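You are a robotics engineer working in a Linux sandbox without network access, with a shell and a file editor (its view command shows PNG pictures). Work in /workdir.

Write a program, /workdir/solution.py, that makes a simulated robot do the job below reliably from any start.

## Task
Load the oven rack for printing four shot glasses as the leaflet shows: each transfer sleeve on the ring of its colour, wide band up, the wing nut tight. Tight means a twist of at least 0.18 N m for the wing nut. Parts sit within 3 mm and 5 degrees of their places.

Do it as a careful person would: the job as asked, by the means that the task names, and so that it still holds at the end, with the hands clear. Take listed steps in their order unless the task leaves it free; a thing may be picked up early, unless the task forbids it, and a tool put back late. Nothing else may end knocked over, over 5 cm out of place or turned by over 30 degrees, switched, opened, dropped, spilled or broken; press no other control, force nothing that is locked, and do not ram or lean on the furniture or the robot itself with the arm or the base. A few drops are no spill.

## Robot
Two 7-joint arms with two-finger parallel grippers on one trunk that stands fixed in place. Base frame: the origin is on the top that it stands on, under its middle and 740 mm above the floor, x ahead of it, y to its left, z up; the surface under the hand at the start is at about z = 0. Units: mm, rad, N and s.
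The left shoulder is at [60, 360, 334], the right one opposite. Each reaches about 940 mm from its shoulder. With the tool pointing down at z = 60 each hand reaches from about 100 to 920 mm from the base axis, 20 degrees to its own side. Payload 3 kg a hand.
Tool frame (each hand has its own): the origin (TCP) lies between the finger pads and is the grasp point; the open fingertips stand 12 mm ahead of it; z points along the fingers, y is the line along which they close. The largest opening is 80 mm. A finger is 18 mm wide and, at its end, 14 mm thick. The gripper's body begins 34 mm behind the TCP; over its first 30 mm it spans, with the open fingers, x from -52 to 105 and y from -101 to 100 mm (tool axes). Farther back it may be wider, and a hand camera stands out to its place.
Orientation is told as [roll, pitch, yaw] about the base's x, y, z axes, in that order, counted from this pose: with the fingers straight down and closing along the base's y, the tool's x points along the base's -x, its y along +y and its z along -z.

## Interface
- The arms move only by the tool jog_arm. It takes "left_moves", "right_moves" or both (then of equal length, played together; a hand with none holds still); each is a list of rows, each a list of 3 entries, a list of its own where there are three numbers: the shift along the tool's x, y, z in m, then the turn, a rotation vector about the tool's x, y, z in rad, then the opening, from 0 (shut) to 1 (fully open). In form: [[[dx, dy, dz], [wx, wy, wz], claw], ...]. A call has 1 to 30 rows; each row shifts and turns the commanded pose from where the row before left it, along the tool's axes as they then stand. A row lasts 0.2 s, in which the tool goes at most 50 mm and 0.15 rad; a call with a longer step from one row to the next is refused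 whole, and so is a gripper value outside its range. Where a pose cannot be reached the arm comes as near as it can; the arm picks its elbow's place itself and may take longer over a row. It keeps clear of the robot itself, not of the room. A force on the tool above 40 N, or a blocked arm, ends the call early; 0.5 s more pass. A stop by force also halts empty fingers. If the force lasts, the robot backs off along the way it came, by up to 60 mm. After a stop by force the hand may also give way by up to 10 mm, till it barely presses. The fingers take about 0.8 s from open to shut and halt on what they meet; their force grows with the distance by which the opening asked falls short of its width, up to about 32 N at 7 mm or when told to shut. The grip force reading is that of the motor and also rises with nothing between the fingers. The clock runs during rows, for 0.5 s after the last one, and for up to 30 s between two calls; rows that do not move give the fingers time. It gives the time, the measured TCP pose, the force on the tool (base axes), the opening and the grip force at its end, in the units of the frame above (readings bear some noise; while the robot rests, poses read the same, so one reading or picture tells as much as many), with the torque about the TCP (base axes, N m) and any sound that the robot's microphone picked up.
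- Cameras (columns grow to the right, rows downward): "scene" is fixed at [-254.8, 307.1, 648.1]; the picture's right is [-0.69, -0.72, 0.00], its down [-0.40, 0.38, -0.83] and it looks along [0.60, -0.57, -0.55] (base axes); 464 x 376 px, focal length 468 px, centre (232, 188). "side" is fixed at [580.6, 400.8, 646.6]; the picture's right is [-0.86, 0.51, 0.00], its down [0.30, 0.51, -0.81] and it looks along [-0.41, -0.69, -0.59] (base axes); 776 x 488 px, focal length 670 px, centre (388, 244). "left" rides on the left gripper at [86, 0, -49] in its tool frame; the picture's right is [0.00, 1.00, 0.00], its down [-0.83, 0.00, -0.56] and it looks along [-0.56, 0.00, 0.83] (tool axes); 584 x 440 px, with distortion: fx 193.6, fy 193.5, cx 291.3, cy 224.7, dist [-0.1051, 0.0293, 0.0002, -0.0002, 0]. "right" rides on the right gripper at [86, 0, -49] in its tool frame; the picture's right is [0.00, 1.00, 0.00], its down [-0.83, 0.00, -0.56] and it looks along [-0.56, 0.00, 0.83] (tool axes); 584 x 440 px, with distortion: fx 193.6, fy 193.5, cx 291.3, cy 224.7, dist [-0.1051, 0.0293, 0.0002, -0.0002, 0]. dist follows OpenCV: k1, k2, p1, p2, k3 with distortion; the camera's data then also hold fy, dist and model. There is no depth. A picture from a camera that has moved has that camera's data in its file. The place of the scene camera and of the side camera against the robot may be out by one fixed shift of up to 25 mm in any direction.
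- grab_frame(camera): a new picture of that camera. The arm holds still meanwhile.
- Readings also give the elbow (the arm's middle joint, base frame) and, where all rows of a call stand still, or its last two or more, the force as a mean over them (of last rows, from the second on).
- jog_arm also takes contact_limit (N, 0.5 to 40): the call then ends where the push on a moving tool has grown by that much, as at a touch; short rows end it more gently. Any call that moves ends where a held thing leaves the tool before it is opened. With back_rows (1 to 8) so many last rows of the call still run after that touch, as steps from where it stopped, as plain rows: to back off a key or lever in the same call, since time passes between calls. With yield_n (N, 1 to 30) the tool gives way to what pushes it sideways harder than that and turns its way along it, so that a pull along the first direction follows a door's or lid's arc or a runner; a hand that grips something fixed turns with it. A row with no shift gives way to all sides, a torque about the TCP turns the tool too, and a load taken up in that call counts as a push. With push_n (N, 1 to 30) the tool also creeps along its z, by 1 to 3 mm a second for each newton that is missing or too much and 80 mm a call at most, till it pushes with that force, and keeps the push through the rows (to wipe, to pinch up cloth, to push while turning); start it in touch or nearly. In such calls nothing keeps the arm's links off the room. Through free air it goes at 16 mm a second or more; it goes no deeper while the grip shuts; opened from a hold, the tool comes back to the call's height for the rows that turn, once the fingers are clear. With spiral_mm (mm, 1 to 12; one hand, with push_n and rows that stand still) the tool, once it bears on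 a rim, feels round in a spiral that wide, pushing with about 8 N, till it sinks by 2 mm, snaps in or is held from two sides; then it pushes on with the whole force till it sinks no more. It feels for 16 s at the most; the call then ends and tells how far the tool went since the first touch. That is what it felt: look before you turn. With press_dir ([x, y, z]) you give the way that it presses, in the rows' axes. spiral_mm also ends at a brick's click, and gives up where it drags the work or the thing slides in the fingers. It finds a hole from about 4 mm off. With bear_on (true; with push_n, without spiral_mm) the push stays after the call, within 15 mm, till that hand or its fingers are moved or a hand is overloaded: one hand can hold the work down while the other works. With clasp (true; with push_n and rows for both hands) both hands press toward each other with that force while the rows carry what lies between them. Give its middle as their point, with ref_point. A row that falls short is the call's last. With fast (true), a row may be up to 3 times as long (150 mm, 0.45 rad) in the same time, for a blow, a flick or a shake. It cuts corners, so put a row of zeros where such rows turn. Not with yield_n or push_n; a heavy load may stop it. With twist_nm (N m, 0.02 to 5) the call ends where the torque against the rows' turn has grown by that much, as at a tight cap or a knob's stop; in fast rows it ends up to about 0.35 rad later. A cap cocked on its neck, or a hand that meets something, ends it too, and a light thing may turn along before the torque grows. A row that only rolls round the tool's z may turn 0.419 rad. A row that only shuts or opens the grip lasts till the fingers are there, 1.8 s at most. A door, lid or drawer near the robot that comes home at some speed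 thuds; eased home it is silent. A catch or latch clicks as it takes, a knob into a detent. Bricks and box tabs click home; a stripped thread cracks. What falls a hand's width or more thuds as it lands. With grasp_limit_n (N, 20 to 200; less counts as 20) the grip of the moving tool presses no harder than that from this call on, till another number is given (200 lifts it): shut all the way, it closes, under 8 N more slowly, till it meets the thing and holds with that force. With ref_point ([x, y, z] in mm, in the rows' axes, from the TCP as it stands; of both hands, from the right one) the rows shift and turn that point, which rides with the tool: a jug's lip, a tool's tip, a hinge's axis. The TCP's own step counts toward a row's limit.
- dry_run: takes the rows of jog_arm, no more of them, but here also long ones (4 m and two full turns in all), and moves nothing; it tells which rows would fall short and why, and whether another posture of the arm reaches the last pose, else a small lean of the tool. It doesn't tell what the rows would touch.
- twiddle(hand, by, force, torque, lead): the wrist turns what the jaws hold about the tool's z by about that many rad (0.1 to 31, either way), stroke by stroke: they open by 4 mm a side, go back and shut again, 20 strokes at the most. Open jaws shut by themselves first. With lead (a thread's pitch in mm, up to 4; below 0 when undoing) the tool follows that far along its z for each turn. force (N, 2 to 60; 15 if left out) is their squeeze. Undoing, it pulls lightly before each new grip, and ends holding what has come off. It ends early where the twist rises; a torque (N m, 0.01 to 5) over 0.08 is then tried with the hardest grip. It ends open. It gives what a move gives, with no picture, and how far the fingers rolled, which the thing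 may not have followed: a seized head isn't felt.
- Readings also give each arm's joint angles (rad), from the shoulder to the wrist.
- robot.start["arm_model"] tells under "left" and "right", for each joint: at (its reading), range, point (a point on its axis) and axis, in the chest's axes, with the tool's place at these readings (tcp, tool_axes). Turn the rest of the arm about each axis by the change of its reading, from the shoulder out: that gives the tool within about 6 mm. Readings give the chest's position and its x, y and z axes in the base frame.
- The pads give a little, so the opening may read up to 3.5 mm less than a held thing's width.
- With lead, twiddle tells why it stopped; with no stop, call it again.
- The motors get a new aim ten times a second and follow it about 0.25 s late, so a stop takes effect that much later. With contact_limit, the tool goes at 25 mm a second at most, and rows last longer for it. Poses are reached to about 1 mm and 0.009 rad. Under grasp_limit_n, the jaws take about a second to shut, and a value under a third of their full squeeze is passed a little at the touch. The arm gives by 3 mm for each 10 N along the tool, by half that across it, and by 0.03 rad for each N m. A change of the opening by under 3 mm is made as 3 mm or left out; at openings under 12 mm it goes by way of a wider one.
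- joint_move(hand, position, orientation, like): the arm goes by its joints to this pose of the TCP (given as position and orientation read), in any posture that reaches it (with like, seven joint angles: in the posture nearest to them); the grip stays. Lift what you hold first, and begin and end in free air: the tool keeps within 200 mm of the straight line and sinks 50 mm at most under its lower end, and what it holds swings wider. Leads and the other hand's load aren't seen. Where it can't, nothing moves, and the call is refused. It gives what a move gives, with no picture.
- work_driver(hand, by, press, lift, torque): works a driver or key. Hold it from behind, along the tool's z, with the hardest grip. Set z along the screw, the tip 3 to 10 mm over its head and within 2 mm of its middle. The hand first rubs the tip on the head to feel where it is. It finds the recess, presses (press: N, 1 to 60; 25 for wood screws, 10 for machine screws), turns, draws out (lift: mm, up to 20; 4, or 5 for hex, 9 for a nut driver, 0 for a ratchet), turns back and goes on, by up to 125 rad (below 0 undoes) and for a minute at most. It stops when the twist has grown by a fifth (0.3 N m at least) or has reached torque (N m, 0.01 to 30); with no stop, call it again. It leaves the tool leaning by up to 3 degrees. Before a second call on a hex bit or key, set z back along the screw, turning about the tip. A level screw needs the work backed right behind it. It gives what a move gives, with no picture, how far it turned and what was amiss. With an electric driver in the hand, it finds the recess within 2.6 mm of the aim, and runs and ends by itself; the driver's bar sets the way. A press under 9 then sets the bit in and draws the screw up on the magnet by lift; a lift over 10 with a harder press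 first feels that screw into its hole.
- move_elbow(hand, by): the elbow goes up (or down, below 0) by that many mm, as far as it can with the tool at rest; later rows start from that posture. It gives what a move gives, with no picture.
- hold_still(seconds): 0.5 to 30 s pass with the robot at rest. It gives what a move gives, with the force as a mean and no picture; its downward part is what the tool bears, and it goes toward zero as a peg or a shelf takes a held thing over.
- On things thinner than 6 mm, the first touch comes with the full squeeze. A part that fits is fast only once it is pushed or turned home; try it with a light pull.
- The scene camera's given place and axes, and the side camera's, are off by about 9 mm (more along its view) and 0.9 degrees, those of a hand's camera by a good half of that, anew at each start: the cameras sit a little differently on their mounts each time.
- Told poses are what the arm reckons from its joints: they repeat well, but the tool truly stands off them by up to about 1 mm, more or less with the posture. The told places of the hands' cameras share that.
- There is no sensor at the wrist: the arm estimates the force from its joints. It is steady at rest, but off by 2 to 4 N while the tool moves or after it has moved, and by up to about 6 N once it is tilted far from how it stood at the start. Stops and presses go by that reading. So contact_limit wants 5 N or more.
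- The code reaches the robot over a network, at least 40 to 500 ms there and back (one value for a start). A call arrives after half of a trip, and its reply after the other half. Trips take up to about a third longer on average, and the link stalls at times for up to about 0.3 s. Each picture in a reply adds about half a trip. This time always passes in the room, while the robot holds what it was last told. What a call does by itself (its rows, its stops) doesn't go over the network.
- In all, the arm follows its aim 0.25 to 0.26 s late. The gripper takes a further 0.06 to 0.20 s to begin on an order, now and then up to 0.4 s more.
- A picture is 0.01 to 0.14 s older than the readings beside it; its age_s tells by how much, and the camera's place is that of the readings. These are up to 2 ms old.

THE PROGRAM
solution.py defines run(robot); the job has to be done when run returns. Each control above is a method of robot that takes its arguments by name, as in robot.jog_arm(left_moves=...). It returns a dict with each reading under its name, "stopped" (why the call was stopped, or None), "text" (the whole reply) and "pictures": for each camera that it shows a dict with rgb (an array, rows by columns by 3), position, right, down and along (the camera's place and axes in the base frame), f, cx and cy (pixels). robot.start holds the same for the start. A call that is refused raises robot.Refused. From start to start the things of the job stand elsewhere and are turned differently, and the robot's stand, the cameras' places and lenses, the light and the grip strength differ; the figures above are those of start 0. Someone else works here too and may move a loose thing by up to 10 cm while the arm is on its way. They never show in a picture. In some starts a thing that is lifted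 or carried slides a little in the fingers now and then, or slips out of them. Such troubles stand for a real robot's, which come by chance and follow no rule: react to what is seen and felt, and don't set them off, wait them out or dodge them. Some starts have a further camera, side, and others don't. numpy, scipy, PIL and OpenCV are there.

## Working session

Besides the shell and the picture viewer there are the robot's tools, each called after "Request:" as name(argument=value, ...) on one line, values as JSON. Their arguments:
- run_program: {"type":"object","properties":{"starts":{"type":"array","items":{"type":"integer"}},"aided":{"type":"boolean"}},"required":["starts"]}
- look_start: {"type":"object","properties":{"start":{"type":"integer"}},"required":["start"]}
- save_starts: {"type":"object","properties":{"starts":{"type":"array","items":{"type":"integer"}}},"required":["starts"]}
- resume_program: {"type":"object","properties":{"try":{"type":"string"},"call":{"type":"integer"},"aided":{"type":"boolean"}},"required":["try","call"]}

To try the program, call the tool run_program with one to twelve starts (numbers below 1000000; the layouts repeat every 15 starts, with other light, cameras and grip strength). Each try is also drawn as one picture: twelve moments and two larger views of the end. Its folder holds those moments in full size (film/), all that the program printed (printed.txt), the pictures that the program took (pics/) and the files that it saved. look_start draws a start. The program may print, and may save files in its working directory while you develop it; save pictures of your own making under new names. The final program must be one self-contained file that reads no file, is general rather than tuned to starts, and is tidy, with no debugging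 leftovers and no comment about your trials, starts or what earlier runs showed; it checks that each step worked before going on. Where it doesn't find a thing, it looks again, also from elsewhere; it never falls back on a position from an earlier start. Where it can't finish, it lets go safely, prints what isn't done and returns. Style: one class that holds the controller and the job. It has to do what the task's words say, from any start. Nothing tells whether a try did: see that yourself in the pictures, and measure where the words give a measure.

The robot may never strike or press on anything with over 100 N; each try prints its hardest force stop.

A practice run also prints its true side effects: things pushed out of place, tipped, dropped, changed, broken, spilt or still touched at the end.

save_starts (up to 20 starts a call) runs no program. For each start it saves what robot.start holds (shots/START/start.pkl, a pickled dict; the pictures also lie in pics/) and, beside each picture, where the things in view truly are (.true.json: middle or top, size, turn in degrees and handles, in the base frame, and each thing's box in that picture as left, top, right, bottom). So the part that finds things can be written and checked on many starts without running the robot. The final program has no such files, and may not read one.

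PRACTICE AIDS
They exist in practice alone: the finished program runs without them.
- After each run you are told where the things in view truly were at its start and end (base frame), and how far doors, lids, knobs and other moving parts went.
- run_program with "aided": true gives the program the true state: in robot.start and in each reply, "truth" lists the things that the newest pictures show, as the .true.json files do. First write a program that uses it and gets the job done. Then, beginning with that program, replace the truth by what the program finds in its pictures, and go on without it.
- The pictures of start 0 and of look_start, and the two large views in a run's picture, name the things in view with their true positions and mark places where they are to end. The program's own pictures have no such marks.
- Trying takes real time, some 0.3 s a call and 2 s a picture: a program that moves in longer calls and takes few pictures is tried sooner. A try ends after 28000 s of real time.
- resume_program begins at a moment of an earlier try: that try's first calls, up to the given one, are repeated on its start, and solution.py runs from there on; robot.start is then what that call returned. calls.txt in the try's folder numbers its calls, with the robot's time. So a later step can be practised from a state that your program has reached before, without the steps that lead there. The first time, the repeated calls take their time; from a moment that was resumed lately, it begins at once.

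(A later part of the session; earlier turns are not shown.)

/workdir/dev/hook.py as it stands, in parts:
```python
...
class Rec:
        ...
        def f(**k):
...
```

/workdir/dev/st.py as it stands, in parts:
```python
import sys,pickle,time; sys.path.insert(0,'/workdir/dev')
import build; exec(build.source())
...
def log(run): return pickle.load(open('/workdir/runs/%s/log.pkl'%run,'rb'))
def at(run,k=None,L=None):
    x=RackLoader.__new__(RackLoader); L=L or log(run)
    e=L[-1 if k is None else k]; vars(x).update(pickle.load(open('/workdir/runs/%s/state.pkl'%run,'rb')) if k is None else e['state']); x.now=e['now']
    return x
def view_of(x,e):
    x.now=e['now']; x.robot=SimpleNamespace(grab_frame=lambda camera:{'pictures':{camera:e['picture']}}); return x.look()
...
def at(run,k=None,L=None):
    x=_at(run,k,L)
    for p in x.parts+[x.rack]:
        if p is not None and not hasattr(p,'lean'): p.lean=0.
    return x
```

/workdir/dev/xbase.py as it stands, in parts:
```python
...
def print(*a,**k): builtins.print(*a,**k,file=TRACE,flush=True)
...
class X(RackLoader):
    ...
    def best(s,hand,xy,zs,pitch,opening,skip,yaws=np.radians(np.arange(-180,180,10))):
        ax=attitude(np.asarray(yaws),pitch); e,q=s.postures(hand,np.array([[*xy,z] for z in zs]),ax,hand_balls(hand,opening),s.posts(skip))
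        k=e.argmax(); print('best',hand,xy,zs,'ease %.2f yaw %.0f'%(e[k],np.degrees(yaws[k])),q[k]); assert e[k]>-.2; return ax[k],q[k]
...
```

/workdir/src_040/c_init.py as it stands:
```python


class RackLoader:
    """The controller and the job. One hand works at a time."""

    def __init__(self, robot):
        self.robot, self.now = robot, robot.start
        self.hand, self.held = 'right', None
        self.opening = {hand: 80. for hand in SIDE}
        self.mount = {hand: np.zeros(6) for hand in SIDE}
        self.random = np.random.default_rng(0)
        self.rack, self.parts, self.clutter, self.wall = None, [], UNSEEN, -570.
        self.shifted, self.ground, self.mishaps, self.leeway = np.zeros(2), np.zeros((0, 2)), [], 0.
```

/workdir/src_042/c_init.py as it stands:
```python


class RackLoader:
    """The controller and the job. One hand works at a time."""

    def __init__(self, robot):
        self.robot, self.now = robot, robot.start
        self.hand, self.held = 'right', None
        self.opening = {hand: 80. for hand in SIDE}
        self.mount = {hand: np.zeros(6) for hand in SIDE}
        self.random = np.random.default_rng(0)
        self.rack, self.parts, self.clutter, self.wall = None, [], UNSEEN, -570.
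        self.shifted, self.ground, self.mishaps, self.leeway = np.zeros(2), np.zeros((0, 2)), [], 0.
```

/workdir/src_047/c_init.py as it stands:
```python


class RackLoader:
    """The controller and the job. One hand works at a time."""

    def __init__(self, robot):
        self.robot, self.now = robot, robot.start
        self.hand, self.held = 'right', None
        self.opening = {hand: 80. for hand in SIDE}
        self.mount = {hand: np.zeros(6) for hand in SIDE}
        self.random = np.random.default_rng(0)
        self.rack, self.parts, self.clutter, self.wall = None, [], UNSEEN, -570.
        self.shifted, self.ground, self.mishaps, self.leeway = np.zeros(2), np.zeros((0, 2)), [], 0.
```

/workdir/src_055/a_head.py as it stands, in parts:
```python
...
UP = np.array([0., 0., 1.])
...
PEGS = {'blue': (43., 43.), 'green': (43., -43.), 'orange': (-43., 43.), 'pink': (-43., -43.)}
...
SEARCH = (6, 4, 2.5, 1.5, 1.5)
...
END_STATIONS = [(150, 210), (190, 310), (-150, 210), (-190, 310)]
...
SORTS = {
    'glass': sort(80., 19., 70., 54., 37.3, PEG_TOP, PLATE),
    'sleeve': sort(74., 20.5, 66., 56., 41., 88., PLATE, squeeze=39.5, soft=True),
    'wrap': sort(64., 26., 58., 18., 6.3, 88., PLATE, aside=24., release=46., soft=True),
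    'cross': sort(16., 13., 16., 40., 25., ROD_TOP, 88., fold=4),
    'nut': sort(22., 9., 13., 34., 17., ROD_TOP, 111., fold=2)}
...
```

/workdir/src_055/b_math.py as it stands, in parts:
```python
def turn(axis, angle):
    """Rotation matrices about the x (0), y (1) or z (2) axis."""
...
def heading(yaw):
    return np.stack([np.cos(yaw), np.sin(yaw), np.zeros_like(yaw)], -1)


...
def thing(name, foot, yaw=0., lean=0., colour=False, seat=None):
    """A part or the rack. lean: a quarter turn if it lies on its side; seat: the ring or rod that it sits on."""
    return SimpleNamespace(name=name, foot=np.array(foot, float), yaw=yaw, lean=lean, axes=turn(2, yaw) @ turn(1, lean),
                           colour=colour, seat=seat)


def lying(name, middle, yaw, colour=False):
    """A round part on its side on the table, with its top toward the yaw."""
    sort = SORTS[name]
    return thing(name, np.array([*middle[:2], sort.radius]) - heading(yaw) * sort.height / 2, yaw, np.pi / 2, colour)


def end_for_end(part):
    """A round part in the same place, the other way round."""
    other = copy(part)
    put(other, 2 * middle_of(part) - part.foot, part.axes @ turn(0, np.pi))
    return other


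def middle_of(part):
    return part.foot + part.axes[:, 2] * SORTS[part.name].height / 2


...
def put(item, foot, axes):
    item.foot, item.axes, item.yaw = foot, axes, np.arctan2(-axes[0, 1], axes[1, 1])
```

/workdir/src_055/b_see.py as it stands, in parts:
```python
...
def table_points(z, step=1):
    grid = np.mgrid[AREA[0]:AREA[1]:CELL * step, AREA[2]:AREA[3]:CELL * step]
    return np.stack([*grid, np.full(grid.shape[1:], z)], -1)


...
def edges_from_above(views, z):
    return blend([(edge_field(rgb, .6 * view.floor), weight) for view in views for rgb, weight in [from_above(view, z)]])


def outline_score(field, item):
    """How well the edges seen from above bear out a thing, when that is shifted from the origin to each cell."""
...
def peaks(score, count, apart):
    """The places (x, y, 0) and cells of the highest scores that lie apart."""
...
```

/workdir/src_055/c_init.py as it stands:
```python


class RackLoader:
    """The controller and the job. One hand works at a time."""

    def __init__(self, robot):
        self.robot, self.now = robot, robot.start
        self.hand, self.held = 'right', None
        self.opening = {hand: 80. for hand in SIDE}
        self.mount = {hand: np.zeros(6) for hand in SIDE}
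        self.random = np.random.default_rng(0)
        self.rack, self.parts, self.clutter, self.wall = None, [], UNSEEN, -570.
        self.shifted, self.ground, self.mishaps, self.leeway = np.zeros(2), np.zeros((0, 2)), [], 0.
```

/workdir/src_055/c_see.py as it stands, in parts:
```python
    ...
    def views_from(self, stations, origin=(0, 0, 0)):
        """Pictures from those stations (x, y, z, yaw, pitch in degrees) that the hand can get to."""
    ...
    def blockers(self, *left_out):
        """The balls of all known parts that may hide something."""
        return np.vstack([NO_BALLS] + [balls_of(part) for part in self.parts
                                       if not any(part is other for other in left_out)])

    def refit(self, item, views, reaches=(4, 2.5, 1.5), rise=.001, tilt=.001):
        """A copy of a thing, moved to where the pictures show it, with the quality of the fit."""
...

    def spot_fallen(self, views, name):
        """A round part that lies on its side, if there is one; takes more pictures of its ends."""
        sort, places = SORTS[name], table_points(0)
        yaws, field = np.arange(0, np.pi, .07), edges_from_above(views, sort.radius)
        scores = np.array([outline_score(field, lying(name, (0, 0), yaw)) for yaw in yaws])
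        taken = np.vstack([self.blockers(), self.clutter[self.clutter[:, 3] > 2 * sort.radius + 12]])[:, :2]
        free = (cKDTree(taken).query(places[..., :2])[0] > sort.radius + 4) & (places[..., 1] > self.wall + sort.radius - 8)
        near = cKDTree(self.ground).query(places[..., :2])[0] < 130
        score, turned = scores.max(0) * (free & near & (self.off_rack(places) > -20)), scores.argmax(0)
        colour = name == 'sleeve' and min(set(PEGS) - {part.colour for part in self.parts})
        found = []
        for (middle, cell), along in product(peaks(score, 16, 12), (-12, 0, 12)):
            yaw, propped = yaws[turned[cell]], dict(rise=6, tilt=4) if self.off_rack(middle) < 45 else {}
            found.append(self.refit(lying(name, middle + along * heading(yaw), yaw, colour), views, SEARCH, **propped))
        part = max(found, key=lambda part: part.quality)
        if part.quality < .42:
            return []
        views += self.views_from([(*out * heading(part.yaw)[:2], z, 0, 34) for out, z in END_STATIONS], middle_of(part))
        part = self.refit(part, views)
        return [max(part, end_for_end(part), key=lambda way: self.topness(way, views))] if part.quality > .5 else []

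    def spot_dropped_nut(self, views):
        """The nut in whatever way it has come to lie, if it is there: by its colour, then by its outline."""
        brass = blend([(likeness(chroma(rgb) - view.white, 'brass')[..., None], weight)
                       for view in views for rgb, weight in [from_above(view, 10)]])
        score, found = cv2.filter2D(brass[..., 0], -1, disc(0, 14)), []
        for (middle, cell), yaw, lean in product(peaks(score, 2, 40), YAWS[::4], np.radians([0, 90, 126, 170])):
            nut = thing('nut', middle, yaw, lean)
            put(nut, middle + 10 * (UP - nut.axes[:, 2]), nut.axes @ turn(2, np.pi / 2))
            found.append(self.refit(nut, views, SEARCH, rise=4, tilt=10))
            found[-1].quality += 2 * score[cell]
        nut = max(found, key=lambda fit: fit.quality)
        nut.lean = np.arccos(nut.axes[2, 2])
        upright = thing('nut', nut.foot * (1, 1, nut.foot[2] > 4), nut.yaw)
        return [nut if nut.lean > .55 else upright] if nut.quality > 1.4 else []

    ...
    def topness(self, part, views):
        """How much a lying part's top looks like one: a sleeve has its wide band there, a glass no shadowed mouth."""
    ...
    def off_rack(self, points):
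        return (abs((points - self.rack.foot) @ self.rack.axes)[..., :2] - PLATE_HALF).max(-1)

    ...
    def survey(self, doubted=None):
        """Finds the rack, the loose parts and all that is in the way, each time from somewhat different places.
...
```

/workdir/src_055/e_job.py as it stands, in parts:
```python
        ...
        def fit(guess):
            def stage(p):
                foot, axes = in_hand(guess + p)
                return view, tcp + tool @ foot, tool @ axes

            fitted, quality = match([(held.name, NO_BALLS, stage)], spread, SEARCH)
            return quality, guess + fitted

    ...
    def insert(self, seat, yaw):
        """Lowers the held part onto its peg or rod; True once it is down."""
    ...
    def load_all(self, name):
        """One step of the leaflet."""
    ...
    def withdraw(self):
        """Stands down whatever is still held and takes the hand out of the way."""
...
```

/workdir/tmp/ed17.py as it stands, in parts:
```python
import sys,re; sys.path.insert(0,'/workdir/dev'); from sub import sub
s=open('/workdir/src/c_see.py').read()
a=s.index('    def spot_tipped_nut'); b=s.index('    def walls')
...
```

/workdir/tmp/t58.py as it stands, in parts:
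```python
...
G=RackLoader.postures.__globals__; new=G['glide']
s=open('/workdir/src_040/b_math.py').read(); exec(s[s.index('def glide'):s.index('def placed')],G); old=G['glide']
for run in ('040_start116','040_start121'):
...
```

```bash
cd /workdir && cat > /tmp/p.py <<'E'
import sys; sys.path.insert(0,'/workdir/dev'); from sub import sub
sub('b_math.py','''def lying(name, middle, yaw, colour=False):
    """A round part on its side on the table, with its top toward the yaw."""
    sort = SORTS[name]
    return thing(name, np.array([*middle[:2], sort.radius]) - heading(yaw) * sort.height / 2, yaw, np.pi / 2, colour)


def end_for_end(part):
    """A round part in the same place, the other way round."""
    other = copy(part)
    put(other, 2 * middle_of(part) - part.foot, part.axes @ turn(0, np.pi))
    return other
''','''def lying(name, middle, yaw, colour=False, lean=np.pi / 2):
    """A round part on its side or on its rim on the table, with its top toward the yaw."""
    sort = SORTS[name]
    return thing(name, (*middle[:2], 0) + np.sin(lean) * (sort.radius * UP - sort.height / 2 * heading(yaw)), yaw, lean, colour)


def both_ways(part):
    """A fallen round part with either end as its top."""
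    for axis in (part.axes[:, 2], -part.axes[:, 2]):
        foot = middle_of(part) - axis * SORTS[part.name].height / 2
        yield thing(part.name, foot, np.arctan2(axis[1], axis[0]), np.arccos(axis[2]), part.colour)
''')
sub('b_math.py','lean: a quarter turn if it lies on its side;','lean: from upright toward its yaw;')
s=open('/workdir/src/c_see.py').read()
a=s.index('    def spot_fallen'); b=s.index('    def spot_dropped_nut')
s=s[:a]+'''    def fallen_fits(self, views, name, lean):
        """Fits of a round part, started with a lean at the free places where its outline shows best."""
        sort, places, height = SORTS[name], table_points(0), middle_of(lying(name, (0, 0), 0., lean=lean))[2]
        yaws, field = np.arange(0, np.pi, .07), edges_from_above(views, height)
        scores = np.array([outline_score(field, lying(name, (0, 0), yaw, lean=lean)) for yaw in yaws])
        taken = np.vstack([self.blockers(), self.clutter[self.clutter[:, 3] > 2 * height + 12]])[:, :2]
        free = (cKDTree(taken).query(places[..., :2])[0] > sort.radius + 4) & (places[..., 1] > self.wall + sort.radius - 8)
        near = cKDTree(self.ground).query(places[..., :2])[0] < 130
        score, turned = scores.max(0) * (free & near & (self.off_rack(places) > -20)), scores.argmax(0)
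        colour, flat = name == 'sleeve' and min(set(PEGS) - {part.colour for part in self.parts}), lean == np.pi / 2
        for (middle, cell), along, flip in product(peaks(score, 16, 12), (-12, 0, 12), (0,) if flat else (0, np.pi)):
            yaw, propped = yaws[turned[cell]] + flip, {} if flat and self.off_rack(middle) > 45 else dict(rise=6, tilt=4)
            yield self.refit(lying(name, middle + along * heading(yaw), yaw, colour, lean), views, SEARCH, **propped)

    def spot_fallen(self, views, name):
        """A round part that lies on its side or leans on something, if there is one; takes more pictures of its ends."""
        fits = [fit for lean in (np.pi / 2, 1., .7) for fit in self.fallen_fits(views, name, lean)]
        part = max(fits, key=lambda fit: fit.quality - .15 * abs(fit.axes[2, 2]))
        if part.quality < .42:
            return []
        views += self.views_from([(*out * heading(part.yaw)[:2], z, 0, 34) for out, z in END_STATIONS], middle_of(part))
        part = self.refit(part, views, **dict(rise=6, tilt=4) if abs(part.axes[2, 2]) > .05 else {})
        way = max(both_ways(part), key=lambda way: self.topness(way, views) + .15 * way.axes[2, 2])
        return [way] if part.quality > .5 + .15 * abs(part.axes[2, 2]) else []

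'''+s[b:]
open('/workdir/src/c_see.py','w').write(s)
E
python /tmp/p.py; cat > /tmp/c.py <<'E'
exec(open('/workdir/dev/st.py').read())
L=log('055_start182')
idx=[k for k,e in enumerate(L) if 'survey' in e['stack']]
groups=[]
for k in idx:
    if groups and k==groups[-1][-1]+1 and not (len(L[k]['state']['parts'])<len(L[k-1]['state']['parts'])): groups[-1].append(k)
    else: groups.append([k])
print([(g[0],len(g)) for g in groups])
for g in groups[2:6]:
    x=at('055_start182',g[-1],L); x.clutter=L[103]['state']['clutter']; 
    views=[view_of(x,L[k]) for k in g]
    t=time.time()
    for lean in (np.pi/2,1.,.7):
        fits=sorted(x.fallen_fits(views,'sleeve',lean),key=lambda f:-f.quality)
        print(lean,[(round(f.quality,2),middle_of(f).round().astype(int).tolist(),round(np.degrees(np.arccos(f.axes[2,2])))) for f in fits[:4]])
    x.views_from=lambda *a:[]
    print(time.time()-t,[(p.foot,middle_of(p),np.degrees([p.yaw,p.lean])) for p in x.spot_fallen(views,'sleeve')])
E
python /tmp/c.py | sed 's/np.float64//g'
```

```text
[(0, 10), (25, 18), (87, 16), (117, 16), (133, 16), (149, 16), (165, 15), (180, 16), (196, 16), (212, 15), (227, 16)]
1.5707963267948966 [((0.41), [215, 34, 20], 90), ((0.37), [215, 42, 20], 90), ((0.35), [506, -381, 21], 90), ((0.34), [229, 45, 21], 90)]
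1.0 [((0.66), [500, -420, 44], 48), ((0.65), [500, -420, 44], 47), ((0.57), [486, -417, 31], 48), ((0.5), [491, -418, 35], 49)]
0.7 [((0.63), [500, -419, 45], 44), ((0.5), [490, -418, 33], 41), ((0.39), [538, -393, 40], 39), ((0.38), [542, -387, 36], 38)]
21.832351446151733 [(array([ 474.28, -414.94,   18.66]), array([ 500.07, -419.03,   44.87]), array([-9.01, 44.89]))]
1.5707963267948966 [((0.41), [544, -90, 21], 90), ((0.37), [215, 32, 20], 90), ((0.36), [294, 68, 21], 90), ((0.35), [215, 42, 20], 90)]
1.0 [((0.67), [500, -420, 44], 47), ((0.57), [486, -417, 31], 49), ((0.56), [496, -419, 40], 53), ((0.49), [490, -418, 35], 48)]
0.7 [((0.64), [500, -420, 43], 43), ((0.64), [500, -420, 43], 43), ((0.53), [508, -421, 51], 47), ((0.51), [490, -417, 35], 40)]
22.863991022109985 [(array([ 475.07, -415.28,   16.54]), array([ 500.04, -419.52,   43.51]), array([-9.64, 43.19]))]
1.5707963267948966 [((0.37), [214, 34, 20], 90), ((0.36), [294, 44, 20], 90), ((0.35), [293, 68, 21], 90), ((0.35), [294, 54, 21], 90)]
1.0 [((0.69), [500, -419, 44], 48), ((0.69), [500, -419, 44], 48), ((0.68), [497, -419, 41], 50), ((0.62), [487, -417, 32], 48)]
0.7 [((0.6), [500, -419, 43], 43), ((0.6), [500, -419, 43], 43), ((0.58), [488, -417, 31], 46), ((0.54), [489, -417, 33], 43)]
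23.627091884613037 [(array([ 473.66, -414.48,   19.04]), array([ 500.39, -419.5 ,   44.13]), array([-10.63,  47.31]))]
1.5707963267948966 [((0.4), [214, 34, 20], 90), ((0.37), [214, 42, 20], 90), ((0.36), [215, 47, 20], 90), ((0.36), [225, 53, 20], 90)]
1.0 [((0.7), [497, -419, 41], 50), ((0.68), [500, -420, 44], 49), ((0.68), [500, -420, 44], 48), ((0.6), [486, -417, 32], 48)]
0.7 [((0.68), [497, -419, 42], 48), ((0.68), [500, -420, 45], 47), ((0.6), [500, -420, 43], 43), ((0.6), [487, -417, 32], 47)]
22.560540676116943 [(array([ 469.73, -413.64,   17.41]), array([ 496.96, -419.07,   41.87]), array([-11.28,  48.62]))]
```

```bash
cd /workdir && cat dev/build.py; cat dev/stat.sh; ls dev /tmp/*.txt 2>/dev/null; sed -n 284,290p runs/055_start182/calls.txt | cut -c1-150
```

```text
import sys
R=lambda f:open('/workdir/src/'+f).read()
def source(): return ''.join(map(R,['a_head.py','b_math.py','b_see.py','c_init.py','d_move.py','c_see.py','e_job.py','f_tail.py']))
if __name__=='__main__':
    s=source()
    if 'final' not in sys.argv: s+=open('/workdir/dev/hook.py').read()
    if 'resume' in sys.argv:
        import pickle,base64,re
        run,n,code=sys.argv[2],int(sys.argv[3]),open(sys.argv[4]).read()
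        L=pickle.load(open('/workdir/runs/%s/log.pkl'%run,'rb')); e=[e for e in L if e['n']<=n][-1]
        T=open('/workdir/runs/%s/trace.txt'%run).read(); extra=0
        print('state of call',e['n'],e['stack'],'-> resume at call',n+extra)
        s=s.replace('RESUME = None','RESUME = %r'%((base64.b64encode(pickle.dumps(e['state'])),n+extra,code),))
    if 'exp' in sys.argv:
        import pickle,base64
        s=s.replace('RESUME = None','RESUME = %r'%((base64.b64encode(pickle.dumps({})),0,open(sys.argv[2]).read()),))
    compile(s,'solution.py','exec'); open('/workdir/solution.py','w').write(s); print(len(s.split('\n')),'lines')
for r in /workdir/runs/$1*; do t=$r/trace.txt; echo $(basename $r) surveys $(grep -c "> survey" $t) insertfail $(grep -c "< insert  = False" $t) spirals $(grep -c "spiral_mm" $t) relays $(grep -c "> relay" $t) fetchfail $(grep -c "< fetch  = False" $t) delivfail $(grep -c "< deliver  = False" $t) stands $(grep -c "< stand" $t) left $(grep -c "held thing left" $t) leant $(grep -c "leant on" $t) blocked $(grep -c "was blocked" $t) fallen $(grep -c "< spot_fallen" $t) tracebacks $(grep -c Traceback $t); done
dev:
base.py
base2.py
body.py
build.py
data.py
dbg1.py
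dbg2.py
drop.txt
dry.py
dry2.py
dry3.py
ev0.py
ev1.py
ev2.py
feas.py
fit0.py
hook.py
insp.py
kin.py
lcal.py
m1.py
mkx.py
mont.py
near.py
nut.sh
nutfit.py
off.py
plan0.py
plan1.py
reach.py
reach2.py
rel.py
sec.sh
show.py
slide.py
slips.py
st.py
stat.sh
sub.py
t1.py
t2.py
tr.py
v1.py
v2.py
v3.py
v4.py
v5.py
v6.py
v7.py
v8.py
vis0.py
voff.py
x1.py
x10.py
x2.py
x3.py
x4.py
x5.py
x6.py
x7.py
x8.py
x9.py
xbase.py
284 560.0 s jog_arm
285 561.9 s joint_move
286 562.3 s grab_frame
287 564.4 s joint_move
288 564.9 s grab_frame
289 566.8 s joint_move
290 567.3 s grab_frame
```

```bash
cd /workdir && cat > /tmp/r.txt <<'E'
x.held=None; x.opening['right']=56.
x.survey('sleeve'); x.load_all('sleeve'); x.withdraw()
E
python dev/build.py resume 055_start182 284 /tmp/r.txt
```

```text
state of call 280 ['load_all', 'load_next', 'transfer', 'fetch'] -> resume at call 284
1729 lines
```

Request:
resume_program(try="055_start182", call=284)

```text
start 182: the program ran to its end; ended at 811 s after 124 calls; force stops 0; side effects: none; picture: runs/056_start182/film.png
truly, at the start (base frame, mm): oven rack middle [239.0, -287.0, 59.0], turned -90.0 degrees; white shot glass middle [177.0, -420.0, 40.0], turned -105.0 degrees; sunrise transfer sleeve middle [303.0, -422.0, 37.0], turned -103.0 degrees; silicone wrap middle [237.0, -137.0, 32.0], turned -86.0 degrees; white shot glass middle [381.0, -329.0, 40.0], turned -99.0 degrees; flower transfer sleeve middle [218.0, -494.0, 37.0], turned -66.0 degrees; silicone wrap middle [101.0, -93.0, 32.0], turned -77.0 degrees; white shot glass middle [460.0, -367.0, 40.0], turned -110.0 degrees; mountain transfer sleeve middle [429.0, -486.0, 37.0], turned -58.0 degrees; silicone wrap middle [314.0, -138.0, 32.0],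 turned -77.0 degrees; white shot glass middle [371.0, -405.0, 40.0], turned -124.0 degrees; wave transfer sleeve middle [314.0, -494.0, 37.0], turned -20.0 degrees; silicone wrap middle [235.0, -46.0, 32.0], turned -90.0 degrees; hold-down cross middle [431.0, -116.0, 8.0], turned -93.0 degrees; wing nut middle [445.0, -304.0, 11.0], turned -2.0 degrees; shipping label middle [412.0, 35.0, 75.0], turned -90.0 degrees
truly, at the end (base frame, mm): oven rack middle [272.0, -267.0, 59.0], turned -93.0 degrees; white shot glass middle [312.0, -312.0, 48.0], turned -47.0 degrees; sunrise transfer sleeve middle [231.0, -222.0, 45.0], turned -91.0 degrees; silicone wrap middle [237.0, -137.0, 32.0], turned -86.0 degrees; white shot glass middle [317.0, -225.0, 48.0], turned 177.0 degrees; flower transfer sleeve middle [227.0, -307.0, 45.0], turned -135.0 degrees; silicone wrap middle [101.0, -93.0, 32.0], turned -77.0 degrees; white shot glass middle [227.0, -308.0, 48.0], turned 83.0 degrees; mountain transfer sleeve middle [312.0, -311.0, 45.0], turned 69.0 degrees; silicone wrap middle [314.0, -138.0, 32.0], turned -77.0 degrees; white shot glass middle [230.0, -222.0, 48.0], turned -74.0 degrees; wave transfer sleeve middle [317.0, -226.0, 45.0], turned -30.0 degrees; silicone wrap middle [235.0, -46.0, 32.0], turned -90.0 degrees; hold-down cross middle [431.0, -116.0, 8.0], turned -93.0 degrees; wing nut middle [445.0, -304.0, 11.0], turned -2.0 degrees
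```

```bash
cd /workdir && grep -v "JM extra\|< refit\|joint r\|pic \[" runs/056_start182/trace.txt | cut -c1-210 | grep -A32 "< spot_fallen" | head -50; grep -l "< spot_fallen" runs/*/trace.txt | wc -l;  for f in $(grep -l "< spot_fallen" runs/0[45]*/trace.txt); do echo $f $(ls $(dirname $f)/log.pkl 2>/dev/null | wc -l); grep "< spot_fallen" $f | cut -c1-130 | head -3; done
```

```text
 < spot_fallen [17] sleeve = [<sleeve:green [ 470.03 -413.7    17.13] y-11 tilt48.3>] (32s)
 < map_clutter [8] = arr(391, 4) (15s)
< survey  = None (103s)
  < plan_rack_shift  = None
 < make_room  = None
  > plan_next sleeve
   < plan_transfer <sleeve:pink [ 218.29 -495.66    0.  ] y0 q0.89> <sleeve [ 226.93 -308.69    8.46] y-3 @pink> = {sort={height=74.00 radius=20.50 hold=66.00 opening=56.00 width=41.00 entry=88.00 seat=8.00 asi
   < plan_transfer <sleeve:green [ 470.03 -413.7    17.13] y-11 tilt48.3> <sleeve [ 312.85 -312.52    8.46] y-3 @green> = {sort={height=74.00 radius=20.50 hold=44.40 opening=56.00 width=41.00 entry=88.00 seat=8
   < plan_transfer <sleeve:blue [ 314.68 -495.07    0.  ] y-0 q0.90> <sleeve [ 316.67 -226.61    8.46] y-3 @blue> = {sort={height=74.00 radius=20.50 hold=66.00 opening=56.00 width=41.00 entry=88.00 seat=8.00 as
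  < plan_next  = [<sleeve:blue [ 314.68 -495.07    0.  ] y-0 q0.90> <sleeve [ 316.67 -226.61    8.46] y-3 @blue> {sort={height=74.00 radius=20.50 hold=66.00 opening=56.00 width=41.00 entry=88.00 seat=8.00 aside
  > transfer <sleeve:blue [ 314.68 -495.07    0.  ] y-0 q0.90> <sleeve [ 316.67 -226.61    8.46] y-3 @blue> {sort={height=74.00 radius=20.50 hold=66.00 opening=56.00 width=41.00 entry=88.00 seat=8.00 aside=0.00
   > fetch <sleeve:blue [ 314.68 -495.07    0.  ] y-0 q0.90> {sort={height=74.00 radius=20.50 hold=66.00 opening=56.00 width=41.00 entry=88.00 seat=8.00 aside=0.00 squeeze=39.50 release=8.00 fold=48 soft=True} 
      #323 jog_a r t670 [351.6, -473.3, 175.3] [0, 34, 30] F [-0.2, 0.8, 0.6] Tz 0.03 w 56.3 0.2   
    < sight <sleeve:blue [ 314.39 -494.39    0.  ] y-0 q0.90> = True
      #325 jog_a r t672 [316.7, -492.8, 94.6] [0, 34, 30] F [-0.6, 0.3, 1.4] Tz -0.08 w 56.3 0.0   
    < sight <sleeve:blue [ 314.77 -494.1     0.  ] y-0 q0.90> = True
      #327 jog_a r t674 [317.4, -493.7, 92.0] [0, 34, 30] F [-0.5, 0.1, 1.6] Tz 0.1 w 56.3 0.1   
      #328 jog_a r t676 [316.9, -492.4, 69.8] [0, 34, 30] F [-0.5, -0.5, 2.3] Tz 0.06 w 56.3 0.2 {'contact_limit': 7}  
      #329 jog_a r t677 [317.0, -492.2, 70.0] [0, 34, 30] F [-0.7, -0.1, 2.2] Tz 0.04 w 41.0 8.1   
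      #330 jog_a r t679 [317.7, -492.1, 95.6] [0, 34, 30] F [0.5, 0.1, 0.6] Tz 0.02 w 41.0 7.6   
      #331 jog_a r t681 [351.6, -473.2, 174.9] [0, 34, 30] F [-1.7, 0.6, 1.8] Tz 0.09 w 41.0 7.1   
    < measure_held view = None
   < fetch  = True (11s)
   > deliver <sleeve:blue [ 314.77 -494.1     0.  ] y-0 q0.90> <sleeve [ 316.67 -226.61    8.46] y-3 @blue> {yaw=0.35 pitch=0.59 ease=1.38 hover=[ 354.27 -212.96  118.  ]} -0.18
    > insert blue -0.18
      < measure_held view = None
      < sight_rack view = True
     < aim blue = [ 316.69 -226.67    8.66]
      #337 jog_a r t691 [319.7, -224.8, 164.2] [0, 34, 20] F [-0.1, 1.2, 0.7] Tz 0.24 w 41.0 7.6   
      < measure_held view = None
      < sight_rack view = True
     < aim blue = [ 316.55 -226.49    8.68]
      #339 jog_a r t693 [320.1, -224.9, 153.4] [0, 34, 20] F [-0.7, 0.0, 0.7] Tz 0.27 w 41.0 7.1 {'contact_limit': 6}  
20
runs/040_start114/trace.txt 1
  < spot_fallen [15] glass = [<glass [ 317.06 -589.23   19.  ] y34 tilt90.0 q0.85>] (9s)
runs/040_start120/trace.txt 1
  < spot_fallen [18] glass = [<glass [ 373.66 -469.58   19.  ] y-178 tilt90.0 q0.81>] (18s)
runs/045_start138/trace.txt 1
  < spot_fallen [17] glass = [] (20s)
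  < spot_fallen [16] glass = [] (5s)
  < spot_fallen [17] glass = [] (14s)
runs/045_start142/trace.txt 1
  < spot_fallen [17] glass = [<glass [ 396.05 -479.15   19.  ] y71 tilt90.0 q0.66>] (25s)
runs/046_start152/trace.txt 1
  < spot_fallen [17] wrap = [<wrap [ 234.81 -105.24   26.  ] y-143 tilt90.0 q0.78>] (17s)
runs/054_start177/trace.txt 1
  < spot_fallen [18] glass = [<glass [ 402.44 -519.73   18.88] y131 tilt83.0 q0.76>] (44s)
runs/055_start182/trace.txt 1
  < spot_fallen [18] glass = [<glass [ 399.81 -361.12   19.  ] y-46 tilt90.0 q0.82>] (18s)
  < spot_fallen [16] sleeve = [] (6s)
  < spot_fallen [16] sleeve = [] (6s)
runs/056_start182/trace.txt 1
 < spot_fallen [17] sleeve = [<sleeve:green [ 470.03 -413.7    17.13] y-11 tilt48.3>] (32s)
```

```bash
cd /workdir && cat > /tmp/d.py <<'E'
exec(open('/workdir/dev/st.py').read())
import re
for run,name in [('040_start114','glass'),('040_start120','glass'),('045_start142','glass'),('046_start152','wrap'),('054_start177','glass'),('055_start182','glass')]:
    L=log(run)
    ks=[k for k,e in enumerate(L) if 'spot_fallen' in e['stack']]
    if not ks: print(run,'no end views'); continue
    k0=ks[0]; k1=k0
    while k1+1 in ks: k1+=1
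    a=k0
    while 'survey' in L[a-1]['stack']: a-=1
    x=at(run,k0,L); x.leeway=0.
    views=[view_of(x,e) for e in L[a:k0]]; ends=[view_of(x,e) for e in L[k0:k1+1]]
    x.views_from=lambda *a:ends
    t=time.time()
    print(run,len(views),len(ends),[(p.foot,np.degrees([p.yaw,p.lean])) for p in x.spot_fallen(views,name)],time.time()-t,flush=True)
    del L
E
python /tmp/d.py
```

```text
040_start114 no end views
040_start120 16 2 [(array([ 373.66, -469.58,   19.  ]), array([-177.64,   90.  ]))] 19.400683403015137
045_start142 15 2 [(array([ 396.05, -479.15,   19.  ]), array([71.08, 90.  ]))] 19.84746265411377
046_start152 15 2 [(array([ 234.81, -105.24,   26.  ]), array([-142.75,   90.  ]))] 20.676916360855103
054_start177 16 2 [(array([ 402.51, -519.88,   18.24]), array([130.5 ,  81.88]))] 17.940480709075928
055_start182 16 2 [(array([ 399.81, -361.12,   19.  ]), array([-46.45,  90.  ]))] 19.80710482597351
```

```bash
cd /workdir && python dev/build.py
```

```text
1729 lines
```

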